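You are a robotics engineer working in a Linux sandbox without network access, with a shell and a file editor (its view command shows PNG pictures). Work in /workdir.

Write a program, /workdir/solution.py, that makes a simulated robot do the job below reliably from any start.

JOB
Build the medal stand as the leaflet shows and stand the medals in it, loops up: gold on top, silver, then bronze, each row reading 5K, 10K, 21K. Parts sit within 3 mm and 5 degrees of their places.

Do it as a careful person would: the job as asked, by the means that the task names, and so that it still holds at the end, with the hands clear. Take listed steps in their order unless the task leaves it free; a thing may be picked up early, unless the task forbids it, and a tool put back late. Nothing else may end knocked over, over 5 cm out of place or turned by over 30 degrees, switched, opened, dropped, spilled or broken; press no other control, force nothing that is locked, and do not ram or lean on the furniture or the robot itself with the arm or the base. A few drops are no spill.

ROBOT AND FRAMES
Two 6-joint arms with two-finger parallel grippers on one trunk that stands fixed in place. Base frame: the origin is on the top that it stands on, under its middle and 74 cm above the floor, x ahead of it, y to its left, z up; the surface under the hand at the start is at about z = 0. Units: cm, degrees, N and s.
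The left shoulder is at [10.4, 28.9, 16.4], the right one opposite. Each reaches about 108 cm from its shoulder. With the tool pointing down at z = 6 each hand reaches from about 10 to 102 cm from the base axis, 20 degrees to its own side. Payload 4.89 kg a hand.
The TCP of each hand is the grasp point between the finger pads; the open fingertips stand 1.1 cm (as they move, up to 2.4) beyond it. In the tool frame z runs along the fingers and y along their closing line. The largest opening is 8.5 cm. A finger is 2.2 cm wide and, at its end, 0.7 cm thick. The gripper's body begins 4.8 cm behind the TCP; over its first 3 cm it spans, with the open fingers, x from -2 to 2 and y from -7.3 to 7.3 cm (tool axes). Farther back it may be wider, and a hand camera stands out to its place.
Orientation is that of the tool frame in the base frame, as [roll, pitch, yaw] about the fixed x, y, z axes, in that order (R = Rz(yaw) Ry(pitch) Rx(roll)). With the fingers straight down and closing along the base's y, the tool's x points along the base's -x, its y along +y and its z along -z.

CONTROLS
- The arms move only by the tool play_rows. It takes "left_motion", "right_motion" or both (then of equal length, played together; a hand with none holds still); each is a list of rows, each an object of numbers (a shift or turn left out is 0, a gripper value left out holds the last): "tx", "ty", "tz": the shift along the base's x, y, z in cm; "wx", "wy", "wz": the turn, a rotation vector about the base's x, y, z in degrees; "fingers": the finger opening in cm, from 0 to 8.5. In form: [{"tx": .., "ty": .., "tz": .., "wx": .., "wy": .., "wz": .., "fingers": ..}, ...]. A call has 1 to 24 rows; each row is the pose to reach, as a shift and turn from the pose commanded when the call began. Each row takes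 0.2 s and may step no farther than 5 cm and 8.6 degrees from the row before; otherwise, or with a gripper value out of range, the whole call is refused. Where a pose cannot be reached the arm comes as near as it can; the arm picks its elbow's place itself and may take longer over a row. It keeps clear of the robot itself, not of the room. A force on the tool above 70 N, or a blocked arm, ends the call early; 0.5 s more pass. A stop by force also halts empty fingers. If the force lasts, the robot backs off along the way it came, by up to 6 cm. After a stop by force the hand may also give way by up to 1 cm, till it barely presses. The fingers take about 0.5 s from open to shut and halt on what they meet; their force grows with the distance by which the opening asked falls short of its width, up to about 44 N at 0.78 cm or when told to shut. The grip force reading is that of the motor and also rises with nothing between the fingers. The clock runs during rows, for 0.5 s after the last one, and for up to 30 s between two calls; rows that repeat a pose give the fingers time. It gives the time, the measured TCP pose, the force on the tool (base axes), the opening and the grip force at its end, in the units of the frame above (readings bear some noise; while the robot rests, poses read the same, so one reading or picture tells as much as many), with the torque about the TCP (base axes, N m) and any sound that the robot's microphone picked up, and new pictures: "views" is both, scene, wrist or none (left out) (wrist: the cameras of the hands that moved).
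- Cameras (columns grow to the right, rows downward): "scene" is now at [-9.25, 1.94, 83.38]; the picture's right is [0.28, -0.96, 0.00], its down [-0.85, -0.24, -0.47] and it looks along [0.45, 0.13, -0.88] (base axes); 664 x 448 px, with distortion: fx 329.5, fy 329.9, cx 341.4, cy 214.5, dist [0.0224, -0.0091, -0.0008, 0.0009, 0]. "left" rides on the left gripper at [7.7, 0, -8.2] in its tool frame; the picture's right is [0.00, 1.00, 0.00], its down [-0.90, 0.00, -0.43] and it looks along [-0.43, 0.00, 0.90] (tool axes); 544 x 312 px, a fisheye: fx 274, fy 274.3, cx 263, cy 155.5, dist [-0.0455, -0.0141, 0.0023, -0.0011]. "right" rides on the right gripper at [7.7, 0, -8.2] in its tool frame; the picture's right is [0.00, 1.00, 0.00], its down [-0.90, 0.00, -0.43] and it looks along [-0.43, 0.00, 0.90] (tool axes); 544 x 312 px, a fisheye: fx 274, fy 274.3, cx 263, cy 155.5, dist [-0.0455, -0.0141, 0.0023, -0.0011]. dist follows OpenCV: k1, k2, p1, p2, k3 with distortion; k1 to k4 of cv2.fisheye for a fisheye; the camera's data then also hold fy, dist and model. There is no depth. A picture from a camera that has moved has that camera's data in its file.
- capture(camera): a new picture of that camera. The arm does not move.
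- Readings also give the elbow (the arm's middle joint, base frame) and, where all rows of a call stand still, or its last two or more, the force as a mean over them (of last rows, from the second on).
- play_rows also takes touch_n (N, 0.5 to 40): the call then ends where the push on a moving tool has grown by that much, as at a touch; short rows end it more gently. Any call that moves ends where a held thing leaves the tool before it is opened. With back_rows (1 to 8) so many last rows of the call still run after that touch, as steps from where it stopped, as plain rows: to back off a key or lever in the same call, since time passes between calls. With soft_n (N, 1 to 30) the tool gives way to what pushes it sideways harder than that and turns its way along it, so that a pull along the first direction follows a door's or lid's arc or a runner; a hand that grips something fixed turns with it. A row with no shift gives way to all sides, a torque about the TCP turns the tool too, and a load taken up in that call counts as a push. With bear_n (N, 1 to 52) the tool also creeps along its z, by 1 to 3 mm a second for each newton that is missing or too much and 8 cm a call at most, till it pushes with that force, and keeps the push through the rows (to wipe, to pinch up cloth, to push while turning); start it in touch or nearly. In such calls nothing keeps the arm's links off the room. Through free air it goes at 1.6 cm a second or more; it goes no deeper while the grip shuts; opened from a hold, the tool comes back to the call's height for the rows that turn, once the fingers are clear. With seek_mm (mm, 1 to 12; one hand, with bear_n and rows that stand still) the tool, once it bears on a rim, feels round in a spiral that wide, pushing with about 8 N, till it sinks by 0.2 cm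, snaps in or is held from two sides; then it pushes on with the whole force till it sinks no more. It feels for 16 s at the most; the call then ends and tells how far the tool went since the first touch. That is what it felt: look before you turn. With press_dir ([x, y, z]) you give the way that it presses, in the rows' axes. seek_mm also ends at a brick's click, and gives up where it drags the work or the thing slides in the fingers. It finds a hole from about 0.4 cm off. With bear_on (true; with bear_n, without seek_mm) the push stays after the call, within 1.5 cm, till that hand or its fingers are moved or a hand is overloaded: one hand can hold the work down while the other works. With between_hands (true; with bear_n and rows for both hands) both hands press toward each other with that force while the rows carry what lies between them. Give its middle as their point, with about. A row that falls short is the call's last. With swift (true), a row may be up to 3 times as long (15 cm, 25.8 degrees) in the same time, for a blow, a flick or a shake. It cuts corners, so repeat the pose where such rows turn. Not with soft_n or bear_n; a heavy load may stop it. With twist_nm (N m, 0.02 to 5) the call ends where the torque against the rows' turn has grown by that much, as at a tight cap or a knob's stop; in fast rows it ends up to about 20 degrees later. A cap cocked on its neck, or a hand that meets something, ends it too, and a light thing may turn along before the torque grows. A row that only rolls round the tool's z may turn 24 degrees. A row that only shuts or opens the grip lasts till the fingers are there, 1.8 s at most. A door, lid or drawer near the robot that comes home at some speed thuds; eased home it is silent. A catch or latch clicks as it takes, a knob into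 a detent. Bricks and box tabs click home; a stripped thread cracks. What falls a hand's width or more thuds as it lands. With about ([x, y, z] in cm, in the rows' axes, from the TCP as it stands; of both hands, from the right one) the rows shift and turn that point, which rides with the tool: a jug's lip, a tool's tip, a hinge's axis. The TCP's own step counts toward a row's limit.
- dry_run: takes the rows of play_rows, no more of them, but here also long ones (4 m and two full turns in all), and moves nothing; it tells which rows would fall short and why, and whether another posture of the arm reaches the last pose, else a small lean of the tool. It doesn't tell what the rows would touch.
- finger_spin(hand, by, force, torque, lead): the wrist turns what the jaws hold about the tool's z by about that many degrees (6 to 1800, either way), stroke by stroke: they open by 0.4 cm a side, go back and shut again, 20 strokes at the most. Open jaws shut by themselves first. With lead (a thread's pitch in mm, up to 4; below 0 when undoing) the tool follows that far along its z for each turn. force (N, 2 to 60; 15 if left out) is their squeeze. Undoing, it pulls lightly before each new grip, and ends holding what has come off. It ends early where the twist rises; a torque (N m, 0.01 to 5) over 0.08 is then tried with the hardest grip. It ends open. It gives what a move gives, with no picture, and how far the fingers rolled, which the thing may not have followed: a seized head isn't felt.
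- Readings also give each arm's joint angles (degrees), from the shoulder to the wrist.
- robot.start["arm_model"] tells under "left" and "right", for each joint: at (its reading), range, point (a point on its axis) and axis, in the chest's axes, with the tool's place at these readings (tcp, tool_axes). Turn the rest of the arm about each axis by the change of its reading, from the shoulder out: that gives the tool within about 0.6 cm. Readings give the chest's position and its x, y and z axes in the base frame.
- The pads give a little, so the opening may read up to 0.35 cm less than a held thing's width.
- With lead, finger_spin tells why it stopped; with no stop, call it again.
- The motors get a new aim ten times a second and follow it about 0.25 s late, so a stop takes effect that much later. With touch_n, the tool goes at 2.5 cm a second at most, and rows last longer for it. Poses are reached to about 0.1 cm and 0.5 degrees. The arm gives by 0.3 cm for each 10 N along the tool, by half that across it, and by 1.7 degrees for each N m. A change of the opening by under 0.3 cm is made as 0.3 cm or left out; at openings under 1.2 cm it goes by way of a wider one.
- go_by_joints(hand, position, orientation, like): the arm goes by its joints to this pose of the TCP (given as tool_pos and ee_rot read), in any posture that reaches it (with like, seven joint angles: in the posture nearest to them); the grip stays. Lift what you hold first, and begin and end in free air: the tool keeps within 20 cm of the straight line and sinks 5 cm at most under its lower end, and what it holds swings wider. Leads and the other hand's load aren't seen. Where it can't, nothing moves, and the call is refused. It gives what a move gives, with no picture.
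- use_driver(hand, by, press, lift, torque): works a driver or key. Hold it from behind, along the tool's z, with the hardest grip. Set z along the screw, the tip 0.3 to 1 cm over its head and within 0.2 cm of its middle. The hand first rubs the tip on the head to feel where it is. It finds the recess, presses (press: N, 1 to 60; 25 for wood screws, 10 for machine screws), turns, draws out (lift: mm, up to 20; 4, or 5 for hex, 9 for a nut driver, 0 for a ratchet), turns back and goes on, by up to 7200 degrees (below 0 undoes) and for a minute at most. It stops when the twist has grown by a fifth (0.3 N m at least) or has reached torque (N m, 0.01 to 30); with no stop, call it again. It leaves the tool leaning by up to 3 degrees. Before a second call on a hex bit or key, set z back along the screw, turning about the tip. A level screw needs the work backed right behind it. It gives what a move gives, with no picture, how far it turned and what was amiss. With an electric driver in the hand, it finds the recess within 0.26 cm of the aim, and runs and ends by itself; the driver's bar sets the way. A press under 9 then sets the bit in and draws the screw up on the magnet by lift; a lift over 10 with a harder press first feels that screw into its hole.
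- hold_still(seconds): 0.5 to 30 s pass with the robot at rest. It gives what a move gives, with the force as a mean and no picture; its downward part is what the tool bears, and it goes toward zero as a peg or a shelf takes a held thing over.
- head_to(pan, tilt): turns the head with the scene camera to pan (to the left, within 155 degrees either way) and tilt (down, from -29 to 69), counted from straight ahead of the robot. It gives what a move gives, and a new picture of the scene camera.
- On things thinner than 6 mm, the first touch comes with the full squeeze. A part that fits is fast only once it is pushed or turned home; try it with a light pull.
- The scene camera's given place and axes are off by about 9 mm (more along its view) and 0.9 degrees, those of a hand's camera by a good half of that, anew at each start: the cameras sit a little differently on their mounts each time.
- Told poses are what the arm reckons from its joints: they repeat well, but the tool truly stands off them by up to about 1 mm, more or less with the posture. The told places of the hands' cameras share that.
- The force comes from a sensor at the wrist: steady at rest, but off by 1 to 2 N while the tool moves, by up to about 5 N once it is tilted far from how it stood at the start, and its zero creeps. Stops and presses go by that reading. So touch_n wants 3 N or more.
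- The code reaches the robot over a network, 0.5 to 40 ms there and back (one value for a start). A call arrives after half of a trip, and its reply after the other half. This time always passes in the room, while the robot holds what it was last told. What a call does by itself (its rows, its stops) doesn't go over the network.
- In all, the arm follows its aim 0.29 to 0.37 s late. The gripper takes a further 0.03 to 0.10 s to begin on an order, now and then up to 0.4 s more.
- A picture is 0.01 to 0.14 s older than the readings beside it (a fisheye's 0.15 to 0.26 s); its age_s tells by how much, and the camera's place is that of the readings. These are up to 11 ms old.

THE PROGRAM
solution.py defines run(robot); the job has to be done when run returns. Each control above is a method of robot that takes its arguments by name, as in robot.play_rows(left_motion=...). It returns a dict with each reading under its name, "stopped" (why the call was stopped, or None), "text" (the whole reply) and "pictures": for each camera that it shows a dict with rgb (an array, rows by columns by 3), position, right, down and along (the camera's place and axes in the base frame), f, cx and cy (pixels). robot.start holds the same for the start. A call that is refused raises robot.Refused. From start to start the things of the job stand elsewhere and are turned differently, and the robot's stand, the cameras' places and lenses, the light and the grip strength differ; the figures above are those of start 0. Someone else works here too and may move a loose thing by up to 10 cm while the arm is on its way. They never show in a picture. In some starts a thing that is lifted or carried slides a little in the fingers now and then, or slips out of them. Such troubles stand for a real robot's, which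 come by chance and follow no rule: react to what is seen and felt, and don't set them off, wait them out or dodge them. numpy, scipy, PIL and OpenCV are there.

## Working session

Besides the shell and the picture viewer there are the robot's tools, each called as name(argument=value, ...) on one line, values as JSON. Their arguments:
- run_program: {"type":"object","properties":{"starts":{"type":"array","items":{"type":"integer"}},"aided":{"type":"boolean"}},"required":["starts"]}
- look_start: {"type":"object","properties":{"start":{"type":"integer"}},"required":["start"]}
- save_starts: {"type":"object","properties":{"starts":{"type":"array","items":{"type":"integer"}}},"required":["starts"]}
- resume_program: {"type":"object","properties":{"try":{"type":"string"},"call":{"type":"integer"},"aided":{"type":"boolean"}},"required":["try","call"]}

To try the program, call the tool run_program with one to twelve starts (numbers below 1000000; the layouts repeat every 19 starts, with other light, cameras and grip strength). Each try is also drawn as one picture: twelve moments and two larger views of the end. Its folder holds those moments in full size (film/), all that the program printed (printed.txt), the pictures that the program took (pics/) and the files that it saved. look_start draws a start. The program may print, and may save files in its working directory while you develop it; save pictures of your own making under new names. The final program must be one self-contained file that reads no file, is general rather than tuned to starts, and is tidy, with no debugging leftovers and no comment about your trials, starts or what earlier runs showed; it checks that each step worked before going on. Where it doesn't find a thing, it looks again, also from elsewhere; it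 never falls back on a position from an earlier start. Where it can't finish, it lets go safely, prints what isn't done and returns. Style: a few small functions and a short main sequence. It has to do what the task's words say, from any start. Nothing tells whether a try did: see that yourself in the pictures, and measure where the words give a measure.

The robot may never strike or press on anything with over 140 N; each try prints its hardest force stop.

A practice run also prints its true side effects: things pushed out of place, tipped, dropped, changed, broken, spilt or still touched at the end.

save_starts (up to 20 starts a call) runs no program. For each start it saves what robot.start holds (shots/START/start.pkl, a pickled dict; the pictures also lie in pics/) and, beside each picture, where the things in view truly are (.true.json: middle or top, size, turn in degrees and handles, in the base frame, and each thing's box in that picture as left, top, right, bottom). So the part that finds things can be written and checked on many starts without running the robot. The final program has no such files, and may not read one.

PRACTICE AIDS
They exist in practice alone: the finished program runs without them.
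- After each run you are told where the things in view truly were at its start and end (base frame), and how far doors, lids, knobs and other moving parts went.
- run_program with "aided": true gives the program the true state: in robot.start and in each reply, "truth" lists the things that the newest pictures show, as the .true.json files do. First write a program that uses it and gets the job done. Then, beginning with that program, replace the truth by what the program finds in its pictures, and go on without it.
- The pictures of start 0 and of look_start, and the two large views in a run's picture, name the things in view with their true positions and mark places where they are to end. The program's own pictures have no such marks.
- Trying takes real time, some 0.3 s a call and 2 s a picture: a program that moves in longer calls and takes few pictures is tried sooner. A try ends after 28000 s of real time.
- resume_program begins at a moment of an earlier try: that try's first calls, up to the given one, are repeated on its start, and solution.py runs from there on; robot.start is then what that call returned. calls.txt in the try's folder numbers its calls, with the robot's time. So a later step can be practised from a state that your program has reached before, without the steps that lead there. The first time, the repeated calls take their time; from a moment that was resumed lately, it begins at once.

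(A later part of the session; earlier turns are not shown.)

run_program(starts=[0,1,5,11,12,13,14,15,16,17], aided=true)

```text
start 0: the program ran to its end; ended at 797 s after 457 calls; force stops 0; side effects: md goldk was dropped, not set down; md silverk was dropped, not set down; md bronzek was dropped, not set down; picture: runs/010_start0/film.png
truly, at the start (base frame, cm): medal stand base middle [25.0, 13.2, 1.0], turned 6.0 degrees; stepped side middle [26.4, 34.8, 6.1], turned -86.0 degrees; stepped side middle [26.7, 29.8, 6.1], turned -86.0 degrees; slotted rail middle [32.0, 43.5, 1.4], turned -2.0 degrees; slotted rail middle [31.5, 48.3, 1.4], turned 0.0 degrees; slotted rail middle [32.2, 58.3, 1.4], turned -6.0 degrees; title plate middle [12.2, -11.5, 2.3], turned -99.0 degrees; round bronze medal middle [22.1, -13.1, 3.5], turned -99.0 degrees; six sided bronze medal middle [26.0, -20.2, 3.4], turned -99.0 degrees; square bronze medal middle [18.1, -6.0, 3.3], turned -99.0 degrees; round silver medal middle [28.0, -7.5, 3.5], turned -99.0 degrees; six sided silver medal middle [16.1, -18.6, 3.4], turned -99.0 degrees; square silver medal middle [23.1, -6.8, 3.3], turned -99.0 degrees; round gold medal middle [17.1, -12.3, 3.5], turned -99.0 degrees; six sided gold medal middle [21.1, -19.4, 3.4], turned -99.0 degrees; square gold medal middle [27.0, -13.9, 3.3], turned -99.0 degrees
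truly, at the end (base frame, cm): medal stand base middle [24.6, 13.2, 1.0], turned 5.0 degrees; stepped side middle [13.4, 13.7, 6.1], turned 5.0 degrees; stepped side middle [35.4, 15.7, 6.1], turned 5.0 degrees; slotted rail middle [24.0, 19.7, 11.1], turned -175.0 degrees; slotted rail middle [24.4, 14.6, 8.1], turned 5.0 degrees; slotted rail middle [24.9, 9.7, 5.1], turned -175.0 degrees; title plate middle [25.4, 4.7, 2.7], turned 5.0 degrees; round bronze medal middle [18.6, 9.1, 7.9], turned 6.0 degrees; six sided bronze medal middle [26.2, 1.8, 1.5], turned 44.0 degrees; square bronze medal middle [31.3, 10.2, 7.7], turned 5.0 degrees; round silver medal middle [18.1, 14.1, 10.9], turned 6.0 degrees; six sided silver medal middle [25.0, 12.8, 4.8], turned -2.0 degrees; square silver medal middle [23.1, -6.8, 3.3], turned -99.0 degrees; round gold medal middle [17.7, 19.1, 13.9], turned 5.0 degrees; six sided gold medal middle [26.3, 19.1, 2.2], turned -2.0 degrees; square gold medal middle [30.3, 20.3, 13.7], turned 5.0 degrees

start 1: the program ran to its end; ended at 231 s after 112 calls; force stops 0; side effects: md rail2 is still touched; picture: runs/010_start1/film.png
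truly, at the start (base frame, cm): medal stand base middle [15.3, 17.2, 1.0], turned 0.0 degrees; stepped side middle [24.1, 38.3, 6.1], turned -83.0 degrees; stepped side middle [24.8, 33.4, 6.1], turned -83.0 degrees; slotted rail middle [33.0, 72.4, 1.4], turned -167.0 degrees; slotted rail middle [29.3, 51.3, 1.4], turned 178.0 degrees; slotted rail middle [20.5, 63.1, 1.4], turned 0.0 degrees; title plate middle [9.6, -10.7, 2.3], turned -93.0 degrees; round bronze medal middle [19.6, -11.1, 3.5], turned -93.0 degrees; six sided bronze medal middle [24.3, -17.8, 3.4], turned -93.0 degrees; square bronze medal middle [14.9, -4.5, 3.3], turned -93.0 degrees; round silver medal middle [24.9, -5.0, 3.5], turned -93.0 degrees; six sided silver medal middle [14.3, -17.3, 3.4], turned -93.0 degrees; square silver medal middle [19.9, -4.7, 3.3], turned -93.0 degrees; round gold medal middle [14.6, -10.9, 3.5], turned -93.0 degrees; six sided gold medal middle [19.3, -17.5, 3.4], turned -93.0 degrees; square gold medal middle [24.6, -11.4, 3.3], turned -93.0 degrees
truly, at the end (base frame, cm): medal stand base middle [15.3, 17.2, 1.0], turned 0.0 degrees; stepped side middle [24.1, 38.3, 6.1], turned -83.0 degrees; stepped side middle [24.8, 33.4, 6.1], turned -83.0 degrees; slotted rail middle [36.0, 15.0, 1.4], turned -90.0 degrees; slotted rail middle [46.0, -20.0, 1.4], turned 0.0 degrees; slotted rail middle [20.5, 63.1, 4.5], turned 0.0 degrees; title plate middle [9.6, -10.7, 2.3], turned -93.0 degrees; round bronze medal middle [19.6, -11.1, 3.5], turned -93.0 degrees; six sided bronze medal middle [24.3, -17.8, 3.4], turned -93.0 degrees; square bronze medal middle [14.9, -4.5, 3.3], turned -93.0 degrees; round silver medal middle [24.9, -5.0, 3.5], turned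 -93.0 degrees; six sided silver medal middle [14.3, -17.3, 3.4], turned -93.0 degrees; square silver medal middle [19.9, -4.7, 3.3], turned -93.0 degrees; round gold medal middle [14.6, -10.9, 3.5], turned -93.0 degrees; six sided gold medal middle [19.3, -17.5, 3.4], turned -93.0 degrees; square gold medal middle [24.6, -11.4, 3.3], turned -93.0 degrees

start 5: the program ran to its end; ended at 152 s after 77 calls; force stops 0; side effects: none; picture: runs/010_start5/film.png
truly, at the start (base frame, cm): medal stand base middle [18.8, 17.1, 1.0], turned -4.0 degrees; stepped side middle [29.5, 44.5, 6.1], turned -87.0 degrees; stepped side middle [29.8, 39.5, 6.1], turned -87.0 degrees; slotted rail middle [35.0, 51.4, 1.4], turned 0.0 degrees; slotted rail middle [44.9, 56.7, 1.4], turned 3.0 degrees; slotted rail middle [51.3, 66.4, 1.4], turned 177.0 degrees; title plate middle [26.4, -8.5, 2.3], turned -112.0 degrees; round bronze medal middle [35.7, -12.2, 3.5], turned -112.0 degrees; six sided bronze medal middle [37.9, -20.0, 3.4], turned -112.0 degrees; square bronze medal middle [33.5, -4.4, 3.3], turned -112.0 degrees; round silver medal middle [42.7, -8.2, 3.5], turned -112.0 degrees; six sided silver medal middle [28.7, -16.3, 3.4], turned -112.0 degrees; square silver medal middle [38.1, -6.3, 3.3], turned -112.0 degrees; round gold medal middle [31.1, -10.3, 3.5], turned -112.0 degrees; six sided gold medal middle [33.3, -18.1, 3.4], turned -112.0 degrees; square gold medal middle [40.3, -14.1, 3.3], turned -112.0 degrees
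truly, at the end (base frame, cm): medal stand base middle [18.8, 17.1, 1.0], turned -4.0 degrees; stepped side middle [29.5, 44.5, 6.1], turned -87.0 degrees; stepped side middle [29.8, 39.5, 6.1], turned -87.0 degrees; slotted rail middle [37.8, 50.1, 1.4], turned 0.0 degrees; slotted rail middle [44.9, 56.7, 1.4], turned 3.0 degrees; slotted rail middle [51.3, 66.4, 1.4], turned 177.0 degrees; title plate middle [26.4, -8.5, 2.3], turned -112.0 degrees; round bronze medal middle [35.7, -12.2, 3.5], turned -112.0 degrees; six sided bronze medal middle [37.9, -20.0, 3.4], turned -112.0 degrees; square bronze medal middle [33.5, -4.4, 3.3], turned -112.0 degrees; round silver medal middle [42.7, -8.2, 3.5], turned -112.0 degrees; six sided silver medal middle [28.7, -16.3, 3.4], turned -112.0 degrees; square silver medal middle [38.1, -6.3, 3.3], turned -112.0 degrees; round gold medal middle [31.1, -10.3, 3.5], turned -112.0 degrees; six sided gold medal middle [33.3, -18.1, 3.4], turned -112.0 degrees; square gold medal middle [40.3, -14.1, 3.3], turned -112.0 degrees

start 11: the program ran to its end; ended at 718 s after 423 calls; force stops 0; side effects: none; picture: runs/010_start11/film.png
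truly, at the start (base frame, cm): medal stand base middle [35.8, 8.0, 1.0], turned -92.0 degrees; stepped side middle [44.4, 33.7, 6.1], turned -97.0 degrees; stepped side middle [43.8, 28.7, 6.1], turned -97.0 degrees; slotted rail middle [44.2, 42.1, 1.4], turned 171.0 degrees; slotted rail middle [44.0, 51.7, 1.4], turned -12.0 degrees; slotted rail middle [30.9, 63.7, 1.4], turned -169.0 degrees; title plate middle [15.7, -19.0, 2.3], turned -90.0 degrees; round bronze medal middle [25.7, -18.9, 3.5], turned -90.0 degrees; six sided bronze medal middle [30.7, -25.3, 3.4], turned -90.0 degrees; square bronze medal middle [20.6, -12.6, 3.3], turned -90.0 degrees; round silver medal middle [30.6, -12.5, 3.5], turned -90.0 degrees; six sided silver medal middle [20.7, -25.4, 3.4], turned -90.0 degrees; square silver medal middle [25.6, -12.5, 3.3], turned -90.0 degrees; round gold medal middle [20.7, -19.0, 3.5], turned -90.0 degrees; six sided gold medal middle [25.7, -25.3, 3.4], turned -90.0 degrees; square gold medal middle [30.7, -18.9, 3.3], turned -90.0 degrees
truly, at the end (base frame, cm): medal stand base middle [35.8, 8.0, 1.0], turned -92.0 degrees; stepped side middle [37.5, 19.0, 6.1], turned -92.0 degrees; stepped side middle [36.9, -3.0, 6.1], turned -92.0 degrees; slotted rail middle [42.2, 7.9, 11.1], turned -92.0 degrees; slotted rail middle [37.2, 8.0, 8.1], turned 88.0 degrees; slotted rail middle [32.2, 8.2, 5.1], turned 89.0 degrees; title plate middle [27.2, 8.3, 2.7], turned -91.0 degrees; round bronze medal middle [25.7, -18.9, 3.5], turned -90.0 degrees; six sided bronze medal middle [32.2, 8.2, 7.8], turned -91.0 degrees; square bronze medal middle [32.0, 1.7, 7.7], turned -91.0 degrees; round silver medal middle [37.3, 14.3, 10.9], turned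 -92.0 degrees; six sided silver medal middle [37.1, 8.0, 10.8], turned -92.0 degrees; square silver medal middle [25.8, -12.5, 3.3], turned -90.0 degrees; round gold medal middle [37.1, 2.1, 10.6], turned -91.0 degrees; six sided gold medal middle [42.1, 7.9, 13.8], turned -92.0 degrees; square gold medal middle [42.0, 1.4, 13.7], turned -92.0 degrees

start 12: the program ran to its end; ended at 740 s after 430 calls; force stops 0; side effects: md silverk was dropped, not set down; md silverk was dropped, not set down; md goldk was dropped, not set down; picture: runs/010_start12/film.png
truly, at the start (base frame, cm): medal stand base middle [32.7, 10.3, 1.0], turned -92.0 degrees; stepped side middle [31.5, 35.1, 6.1], turned -96.0 degrees; stepped side middle [31.0, 30.2, 6.1], turned -96.0 degrees; slotted rail middle [33.3, 43.0, 1.4], turned -5.0 degrees; slotted rail middle [28.4, 49.6, 1.4], turned 0.0 degrees; slotted rail middle [20.3, 57.6, 1.4], turned 175.0 degrees; title plate middle [18.5, -22.1, 2.3], turned -79.0 degrees; round bronze medal middle [28.4, -20.2, 3.5], turned -79.0 degrees; six sided bronze medal middle [34.5, -25.5, 3.4], turned -79.0 degrees; square bronze medal middle [22.2, -14.9, 3.3], turned -79.0 degrees; round silver medal middle [32.0, -12.9, 3.5], turned -79.0 degrees; six sided silver medal middle [24.7, -27.4, 3.4], turned -79.0 degrees; square silver medal middle [27.1, -13.9, 3.3], turned -79.0 degrees; round gold medal middle [23.5, -21.2, 3.5], turned -79.0 degrees; six sided gold medal middle [29.6, -26.5, 3.4], turned -79.0 degrees; square gold medal middle [33.3, -19.2, 3.3], turned -79.0 degrees
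truly, at the end (base frame, cm): medal stand base middle [32.7, 10.3, 1.0], turned -92.0 degrees; stepped side middle [34.6, 21.3, 6.1], turned -92.0 degrees; stepped side middle [33.7, -0.7, 6.1], turned -92.0 degrees; slotted rail middle [34.1, 10.2, 8.1], turned 88.0 degrees; slotted rail middle [29.2, 10.4, 5.1], turned -92.0 degrees; slotted rail middle [39.1, 10.0, 11.1], turned -92.0 degrees; title plate middle [24.2, 10.7, 2.7], turned -92.0 degrees; round bronze medal middle [29.4, 16.8, 7.9], turned -92.0 degrees; six sided bronze medal middle [29.1, 10.4, 7.8], turned -92.0 degrees; square bronze medal middle [29.0, 4.1, 7.7], turned -92.0 degrees; round silver medal middle [34.4, 16.6, 10.9], turned -92.0 degrees; six sided silver medal middle [30.0, -13.5, 2.3], turned -83.0 degrees; square silver medal middle [24.9, -12.8, 2.5], turned -84.0 degrees; round gold medal middle [39.4, 16.3, 13.9], turned -92.0 degrees; six sided gold medal middle [39.1, 10.1, 13.8], turned -92.0 degrees; square gold medal middle [33.2, -19.1, 3.3], turned -79.0 degrees

start 13: the program ran to its end; ended at 730 s after 419 calls; force stops 0; side effects: md goldk was dropped, not set down; md bronzek was dropped, not set down; md bronzek was dropped, not set down; md silverk was dropped, not set down; picture: runs/010_start13/film.png
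truly, at the start (base frame, cm): medal stand base middle [34.5, 12.0, 1.0], turned 6.0 degrees; stepped side middle [34.2, 34.1, 6.1], turned -88.0 degrees; stepped side middle [34.4, 29.1, 6.1], turned -88.0 degrees; slotted rail middle [47.0, 40.9, 1.4], turned -3.0 degrees; slotted rail middle [37.1, 46.3, 1.4], turned 3.0 degrees; slotted rail middle [27.6, 60.6, 1.4], turned -173.0 degrees; title plate middle [30.9, -22.1, 2.3], turned -60.0 degrees; round bronze medal middle [39.6, -17.1, 3.5], turned -60.0 degrees; six sided bronze medal middle [47.1, -20.1, 3.4], turned -60.0 degrees; square bronze medal middle [32.0, -14.1, 3.3], turned -60.0 degrees; round silver medal middle [40.7, -9.0, 3.5], turned -60.0 degrees; six sided silver medal middle [38.5, -25.1, 3.4], turned -60.0 degrees; square silver medal middle [36.4, -11.5, 3.3], turned -60.0 degrees; round gold medal middle [35.3, -19.6, 3.5], turned -60.0 degrees; six sided gold medal middle [42.8, -22.6, 3.4], turned -60.0 degrees; square gold medal middle [43.9, -14.6, 3.3], turned -60.0 degrees
truly, at the end (base frame, cm): medal stand base middle [34.5, 12.0, 1.0], turned 6.0 degrees; stepped side middle [23.4, 12.3, 6.1], turned 6.0 degrees; stepped side middle [45.3, 14.7, 6.1], turned 6.0 degrees; slotted rail middle [34.9, 8.6, 5.1], turned -174.0 degrees; slotted rail middle [34.3, 13.5, 8.1], turned 6.0 degrees; slotted rail middle [33.8, 18.5, 11.1], turned -174.0 degrees; title plate middle [35.4, 3.5, 2.7], turned 6.0 degrees; round bronze medal middle [30.9, 6.1, 4.8], turned 13.0 degrees; six sided bronze medal middle [35.0, 8.6, 7.8], turned 6.0 degrees; square bronze medal middle [46.2, -2.4, 0.2], turned 125.0 degrees; round silver medal middle [27.9, 12.8, 10.9], turned 6.0 degrees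; six sided silver medal middle [34.5, 13.5, 10.8], turned 6.0 degrees; square silver medal middle [40.6, 14.2, 10.7], turned 6.0 degrees; round gold medal middle [27.6, 17.8, 13.9], turned 6.0 degrees; six sided gold medal middle [42.2, 6.1, 4.2], turned -2.0 degrees; square gold medal middle [40.2, 19.2, 13.7], turned 6.0 degrees

start 14: the program ran to its end; ended at 660 s after 400 calls; force stops 0; side effects: md bronzek was dropped, not set down; md bronzek was dropped, not set down; md bronzek was dropped, not set down; md silverk was dropped, not set down; picture: runs/010_start14/film.png
truly, at the start (base frame, cm): medal stand base middle [29.2, 13.9, 1.0], turned -1.0 degrees; stepped side middle [28.6, 36.8, 6.1], turned -89.0 degrees; stepped side middle [28.7, 31.8, 6.1], turned -89.0 degrees; slotted rail middle [36.0, 43.4, 1.4], turned 1.0 degrees; slotted rail middle [33.6, 48.7, 1.4], turned -2.0 degrees; slotted rail middle [34.2, 66.7, 1.4], turned -171.0 degrees; title plate middle [12.5, -14.5, 2.3], turned -108.0 degrees; round bronze medal middle [22.0, -17.6, 3.5], turned -108.0 degrees; six sided bronze medal middle [24.9, -25.2, 3.4], turned -108.0 degrees; square bronze medal middle [19.2, -9.9, 3.3], turned -108.0 degrees; round silver medal middle [28.8, -13.0, 3.5], turned -108.0 degrees; six sided silver medal middle [15.3, -22.1, 3.4], turned -108.0 degrees; square silver medal middle [24.0, -11.5, 3.3], turned -108.0 degrees; round gold medal middle [17.3, -16.0, 3.5], turned -108.0 degrees; six sided gold medal middle [20.1, -23.7, 3.4], turned -108.0 degrees; square gold medal middle [26.8, -19.1, 3.3], turned -108.0 degrees
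truly, at the end (base frame, cm): medal stand base middle [29.2, 13.9, 1.0], turned -1.0 degrees; stepped side middle [18.2, 15.7, 6.1], turned -1.0 degrees; stepped side middle [40.2, 15.2, 6.1], turned -1.0 degrees; slotted rail middle [29.4, 20.4, 11.1], turned -1.0 degrees; slotted rail middle [29.2, 15.4, 8.1], turned 179.0 degrees; slotted rail middle [29.1, 10.4, 5.1], turned 179.0 degrees; title plate middle [29.0, 5.4, 2.7], turned -1.0 degrees; round bronze medal middle [21.8, -17.9, 3.4], turned -105.0 degrees; six sided bronze medal middle [29.8, 8.6, 4.8], turned -1.0 degrees; square bronze medal middle [39.3, 2.3, 1.5], turned 71.0 degrees; round silver medal middle [22.9, 15.5, 10.9], turned -1.0 degrees; six sided silver medal middle [29.0, 15.6, 10.8], turned -1.0 degrees; square silver medal middle [35.7, -0.8, 0.2], turned 144.0 degrees; round gold medal middle [22.8, 20.6, 13.9], turned -2.0 degrees; six sided gold medal middle [29.2, 20.4, 13.8], turned -2.0 degrees; square gold medal middle [35.7, 20.2, 13.7], turned -1.0 degrees

start 15: the program ran to its end; ended at 288 s after 170 calls; force stops 0; side effects: none; picture: runs/010_start15/film.png
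truly, at the start (base frame, cm): medal stand base middle [28.9, -5.9, 1.0], turned -83.0 degrees; stepped side middle [29.0, 20.2, 6.1], turned -90.0 degrees; stepped side middle [28.9, 15.2, 6.1], turned -90.0 degrees; slotted rail middle [16.7, 27.1, 1.4], turned 1.0 degrees; slotted rail middle [38.2, 34.9, 1.4], turned -2.0 degrees; title plate middle [18.1, -35.6, 2.3], turned -92.0 degrees; round bronze medal middle [28.1, -35.9, 3.5], turned -92.0 degrees; six sided bronze medal middle [32.9, -42.5, 3.4], turned -92.0 degrees; square bronze medal middle [23.3, -29.4, 3.3], turned -92.0 degrees; round silver medal middle [33.3, -29.7, 3.5], turned -92.0 degrees; six sided silver medal middle [22.9, -42.2, 3.4], turned -92.0 degrees; square silver medal middle [28.3, -29.5, 3.3], turned -92.0 degrees; round gold medal middle [23.1, -35.8, 3.5], turned -92.0 degrees; six sided gold medal middle [27.9, -42.3, 3.4], turned -92.0 degrees; square gold medal middle [33.1, -36.1, 3.3], turned -92.0 degrees; leaflet middle [58.3, -14.5, 13.3], turned -86.0 degrees
truly, at the end (base frame, cm): medal stand base middle [28.9, -5.9, 1.0], turned -83.0 degrees; stepped side middle [29.0, 5.2, 6.1], turned -83.0 degrees; stepped side middle [31.8, -16.6, 6.1], turned -83.0 degrees; slotted rail middle [16.7, 27.1, 1.4], turned 1.0 degrees; slotted rail middle [25.4, -6.3, 5.1], turned 97.0 degrees; slotted rail middle [31.5, 49.4, 1.4], turned -149.0 degrees; title plate middle [18.1, -35.6, 2.3], turned -92.0 degrees; round bronze medal middle [28.1, -35.9, 3.5], turned -92.0 degrees; six sided bronze medal middle [32.9, -42.5, 3.4], turned -92.0 degrees; square bronze medal middle [23.3, -29.4, 3.3], turned -92.0 degrees; round silver medal middle [33.3, -29.7, 3.5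], turned -92.0 degrees; six sided silver medal middle [22.9, -42.2, 3.4], turned -92.0 degrees; square silver medal middle [28.3, -29.5, 3.3], turned -92.0 degrees; round gold medal middle [23.1, -35.8, 3.5], turned -92.0 degrees; six sided gold medal middle [27.9, -42.3, 3.4], turned -92.0 degrees; square gold medal middle [33.1, -36.1, 3.3], turned -92.0 degrees

start 16: the program ran to its end; ended at 767 s after 432 calls; force stops 0; side effects: md bronzek was dropped, not set down; md bronzek was dropped, not set down; md goldk was dropped, not set down; md silverk was dropped, not set down; picture: runs/010_start16/film.png
truly, at the start (base frame, cm): medal stand base middle [34.2, -1.3, 1.0], turned 171.0 degrees; stepped side middle [39.0, 22.2, 6.1], turned -85.0 degrees; stepped side middle [39.5, 17.2, 6.1], turned -85.0 degrees; slotted rail middle [31.1, 29.1, 1.4], turned 1.0 degrees; slotted rail middle [36.5, 33.3, 1.4], turned 0.0 degrees; slotted rail middle [41.7, 49.3, 1.4], turned 133.0 degrees; title plate middle [23.9, -28.9, 2.3], turned -118.0 degrees; round bronze medal middle [32.8, -33.6, 3.5], turned -118.0 degrees; six sided bronze medal middle [34.2, -41.6, 3.4], turned -118.0 degrees; square bronze medal middle [31.3, -25.6, 3.3], turned -118.0 degrees; round silver medal middle [40.2, -30.3, 3.5], turned -118.0 degrees; six sided silver medal middle [25.4, -36.9, 3.4], turned -118.0 degrees; square silver medal middle [35.7, -27.9, 3.3], turned -118.0 degrees; round gold medal middle [28.3, -31.3, 3.5], turned -118.0 degrees; six sided gold medal middle [29.8, -39.3, 3.4], turned -118.0 degrees; square gold medal middle [37.2, -35.9, 3.3], turned -118.0 degrees
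truly, at the end (base frame, cm): medal stand base middle [34.2, -1.3, 1.0], turned 171.0 degrees; stepped side middle [44.8, -4.5, 6.1], turned 171.0 degrees; stepped side middle [23.1, -1.0, 6.1], turned 171.0 degrees; slotted rail middle [34.8, 2.2, 5.1], turned 171.0 degrees; slotted rail middle [33.2, -7.7, 11.1], turned 171.0 degrees; slotted rail middle [34.0, -2.7, 8.1], turned 171.0 degrees; title plate middle [35.5, 7.1, 2.7], turned 171.0 degrees; round bronze medal middle [41.2, 1.1, 7.9], turned 171.0 degrees; six sided bronze medal middle [40.9, -27.7, 2.3], turned -14.0 degrees; square bronze medal middle [13.8, -32.5, 0.2], turned -150.0 degrees; round silver medal middle [40.4, -3.8, 10.9], turned 171.0 degrees; six sided silver medal middle [33.8, -2.7, 10.8], turned 171.0 degrees; square silver medal middle [35.9, -24.3, 2.2], turned -118.0 degrees; round gold medal middle [39.4, -8.7, 13.9], turned 171.0 degrees; six sided gold medal middle [33.1, -7.7, 13.8], turned 171.0 degrees; square gold medal middle [30.5, -13.1, 1.3], turned 179.0 degrees

start 17: the program ran to its end; ended at 748 s after 404 calls; force stops 0; side effects: md silverk is still touched; picture: runs/010_start17/film.png
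truly, at the start (base frame, cm): medal stand base middle [33.8, -8.8, 1.0], turned 91.0 degrees; stepped side middle [33.5, 15.0, 6.1], turned -90.0 degrees; stepped side middle [33.5, 10.0, 6.1], turned -90.0 degrees; slotted rail middle [56.3, 17.0, 1.4], turned -159.0 degrees; slotted rail middle [45.9, 28.2, 1.4], turned -1.0 degrees; slotted rail middle [29.1, 40.1, 1.4], turned 17.0 degrees; title plate middle [23.7, -43.9, 2.3], turned -74.0 degrees; round bronze medal middle [33.4, -41.2, 3.5], turned -74.0 degrees; six sided bronze medal middle [39.9, -45.9, 3.4], turned -74.0 degrees; square bronze medal middle [26.8, -36.4, 3.3], turned -74.0 degrees; round silver medal middle [36.4, -33.6, 3.5], turned -74.0 degrees; six sided silver medal middle [30.3, -48.7, 3.4], turned -74.0 degrees; square silver medal middle [31.6, -35.0, 3.3], turned -74.0 degrees; round gold medal middle [28.5, -42.5, 3.5], turned -74.0 degrees; six sided gold medal middle [35.1, -47.3, 3.4], turned -74.0 degrees; square gold medal middle [38.2, -39.8, 3.3], turned -74.0 degrees
truly, at the end (base frame, cm): medal stand base middle [33.6, -9.3, 1.0], turned 92.0 degrees; stepped side middle [32.5, -20.4, 6.1], turned 92.0 degrees; stepped side middle [31.7, 1.6, 6.5], turned 92.0 degrees; slotted rail middle [37.1, -9.2, 5.6], turned -88.0 degrees; slotted rail middle [32.1, -9.4, 8.4], turned 92.0 degrees; slotted rail middle [27.4, -7.4, 8.5], turned 97.0 degrees; title plate middle [42.1, -8.9, 2.7], turned 92.0 degrees; round bronze medal middle [33.3, -41.2, 3.5], turned -74.0 degrees; six sided bronze medal middle [39.9, -45.9, 3.4], turned -74.0 degrees; square bronze medal middle [26.8, -36.4, 3.3], turned -74.0 degrees; round silver medal middle [37.6, -26.5, 0.2],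 turned 85.0 degrees; six sided silver medal middle [-7.3, -22.0, 54.5], turned 90.0 degrees; square silver medal middle [31.6, -35.0, 3.3], turned -74.0 degrees; round gold medal middle [25.9, -17.7, 4.3], turned 102.0 degrees; six sided gold medal middle [27.5, -14.7, 7.1], turned 38.0 degrees; square gold medal middle [30.2, -11.5, 4.6], turned 100.0 degrees
```

```bash
cd /workdir; for s in 1 5 15; do echo "== $s"; grep -vE '^\s+[~^]+$' runs/010_start$s/dbg.txt | cut -c1-200 | tail -22; done
```

```text
== 1
74 rail left [ 0. -0.  0.] 0
75   look rail 0.75 [ 0.03 -0.03 -0.04]
78  take -0.03 2.6
87 relay [ 46. -20.] 0.0
90 rail left [ 0. -0.  0.] 0
91   look rail 0.75 [-0.    0.02 -0.07]
94  take -0.03 2.6
103 relay [ 36. -30.] 0.0
107 rail left [  0.  -0. 180.] 0
108   look rail 0.75 [-0.01  0.02 -0.02]
111  take -0.01 2.6
112 Traceback (most recent call last):
  File "solution.py", line 1135, in run
    lay_out_rails(cell, steps)
  File "solution.py", line 1026, in lay_out_rails
    bring(cell, part, spot)
  File "solution.py", line 987, in bring
    put(cell, arm, part, grip, seat, yaw)
  File "solution.py", line 951, in put
    raise Trouble(f'there is no clear way for the {part.name}')
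<run_path>.Trouble: there is no clear way for the rail

== 5
61 base 7 0.97
61  locate side rack 0.87 [29.7 42. ]
61  locate medal rack 0.81 [ 33.5 -11.3]
61  locate rail 0.87 [51.4 66.4]
61  locate rail 0.91 [45.  56.6]
61  locate rail 0.92 [35.1 51.4]
69 medals 2 [4 0 8 1 6 5 7 2 3] [0.92 0.89 0.84 0.94 0.92 0.9  0.91 0.92 0.92]
69 relay [41. 15.] 90.0
72 rail left [ 0. -0.  0.] 0
73   look rail 0.71 [0.04 0.04 0.03]
75  take 1.69 3.44
77 Traceback (most recent call last):
  File "solution.py", line 1135, in run
    lay_out_rails(cell, steps)
  File "solution.py", line 1026, in lay_out_rails
    bring(cell, part, spot)
  File "solution.py", line 986, in bring
    take(cell, arm, part, grip)
  File "solution.py", line 898, in take
    raise Astray('the fingers did not get hold of it')
<run_path>.Astray: the fingers did not get hold of it

== 15
101  take -0.01 1.21
105   look base 0.76 [ 0.06 -0.02 -0.01]
109  slid 0.01
115  insert {(0, 0): 0.97, (-0.12, 0.0): 0.96, (0.12, 0.0): 0.98, (0.0, -0.12): 0.02}
122 title plate left [ 0. -0.  0.] 0
123   look medal rack 0.54 [ 0.08 -0.    0.01]
125  take 5.05 1.64
127 ASTRAY the fingers did not get hold of it
127 LOST title plate [ 18.1 -35.6   2. ]
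138 TRUTH [{'name': 'title plate', 'centre': [18.1, -35.6, 2.3], 'size': [11.0, 0.4, 3.4], 'yaw': -92.0, 'tilt': 0, 'foot_top_z': [0.6, 4.0]}]
150 rail left [ 0. -0.  0.] 0
151   look rail 0.8 [0.03 0.01 0.01]
154  take 0.05 2.6
160   look base 0.8 [-0.05  0.03  0.06]
162  insert {(0, 0): 0.22}
170 Traceback (most recent call last):
  File "solution.py", line 1139, in run
    bring(cell, part, seat)
  File "solution.py", line 978, in bring
    raise Trouble(f'no hand can take the {part.name} to its place')
<run_path>.Trouble: no hand can take the rail to its place
```

```bash
cd /workdir && for s in 0 11 12 13 14 16 17; do echo "== $s: $(grep -E 'insert|slid|seek|NO VIEW' runs/010_start$s/dbg.txt | sed -E 's/^[0-9]+ +//; s/insert //; s/\(-?0(\.0)?, -?0(\.0)?\): //; s/0\.12/1/g; s/0\.24/2/g; s/0\.0,/0,/g; s/0\.0\)/0)/g; s/ //g' | xargs | cut -c1-900)"; done
```

```text
== 0: slid0.0 {1.03,(-1,0):0.82,(1,0):0.86,(0,-1):0.84,(0,1):0.71,(-1,1):0.9,(1,1):1.11,(0,2):1.03,(-1,2):1.08,(1,2):1.02,(-2,1):0.89,(2,1):0.91,(-1,-1):0.85} seek[0.570.46-0.11] slid0.05 {0.99,(-1,0):0.92,(1,0):1.01,(0,-1):0.84,(0,1):1.02,(-1,-1):0.95,(1,-1):1.05,(-1,1):0.97,(1,1):1.0,(-2,0):0.94,(2,0):0.98,(0,-2):1.01,(0,2):1.02} seek[-2-0.1-0.02] {-0.0} {-0.05} {-0.01} slid-0.03 {0.51,(-1,0):0.53,(1,0):-0.0} {0.02} {0.06} {0.03} {0.04} {-0.01}
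== 11: {-0.02} slid-0.01 {0.94,(-1,0):0.9,(1,0):0.97,(0,-1):0.95,(0,1):0.95,(-1,-1):0.94,(1,-1):0.94,(-1,1):0.89,(1,1):0.92,(-2,0):0.88,(2,0):1.0,(0,-2):0.99,(0,2):1.03} {0.0} {-0.09} {-0.05} slid-0.0 {0.5,(-1,0):0.55,(1,0):0.48,(0,-1):0.58,(0,1):-0.01} {-0.03} {-0.01} {0.03} {0.02} {0.04}
== 12: slid0.02 {0.98,(-1,0):0.03} {0.03} {-0.0} slid0.04 {0.46,(-1,0):0.55,(1,0):0.46,(0,-1):0.57,(0,1):0.53,(-1,-1):0.54,(1,-1):0.54,(-1,1):1.17,(1,1):0.43,(-2,0):0.66,(2,0):0.06} {-0.06} {-0.05} {0.02} slid-0.03 {1.26,(-1,0):-0.04} slid-0.06 {1.23,(-1,0):-0.04} {-0.0} {-0.06}
== 13: slid0.07 {1.02,(-1,0):0.04} slid0.01 {0.96,(-1,0):0.86,(1,0):0.97,(0,-1):0.98,(0,1):0.96,(-1,-1):0.8,(1,-1):0.97,(-1,1):0.92,(1,1):1.01,(-2,0):0.94,(2,0):0.97,(0,-2):1.02,(0,2):1.01} seek[-0.22-0.01-0.01] {0.01} {-0.06} slid0.42 {-0.09} {0.01} {0.07} {-0.01} {0.03} {0.01} {-0.09}
== 14: slid0.05 {0.99,(-1,0):0.04} slid0.02 {0.97,(-1,0):-0.02} {-0.01} {-0.07} {0.02} {-0.02} {0.09} {-0.01} {0.01} {-0.02} {0.02}
== 16: slid-0.02 {0.98,(-1,0):-0.0} slid0.02 {0.99,(-1,0):0.95,(1,0):1.0,(0,-1):1.04,(0,1):0.92,(-1,-1):0.98,(1,-1):1.03,(-1,1):0.94,(1,1):1.01,(-2,0):0.89,(2,0):1.03,(0,-2):1.04,(0,2):1.03} {0.02} {-0.07} {0.02} {0.03} {0.05} {0.02} {0.03} {0.03} {0.01}
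== 17: slid0.03 {1.01,(-1,0):1.02,(1,0):1.02,(0,-1):1.02,(0,1):1.01,(-1,-1):0.97,(1,-1):0.99,(-1,1):1.01,(1,1):1.0,(-2,0):0.35,(-2,-1):0.4,(-2,1):0.55,(-2,-2):1.33} seek[-0.010.08-0.32] slid-0.03 {1.0,(-1,0):0.99,(1,0):0.96,(0,-1):0.95,(0,1):0.99,(-1,-1):0.91,(1,-1):0.91,(-1,1):0.92,(1,1):1.0,(-2,0):0.31,(-2,-1):0.32,(-2,1):1.19,(-2,-2):0.41} {-0.01} slid0.32 {0.25,(-1,0):0.69,(1,0):0.26,(0,-1):0.05} {2} slid-1.2 {0.49,(-1,0):1.58,(1,0):1.43,(0,-1):1.41,(0,1):1.67,(-1,-1):1.16,(1,-1):1.21,(-1,1):1.56,(1,1):0.78,(-2,0):1.36,(2,0):0.56,(0,-2):0.92,(0,2):1.62} seek[2-0.070.07] {-0.32} {-0.29}
```

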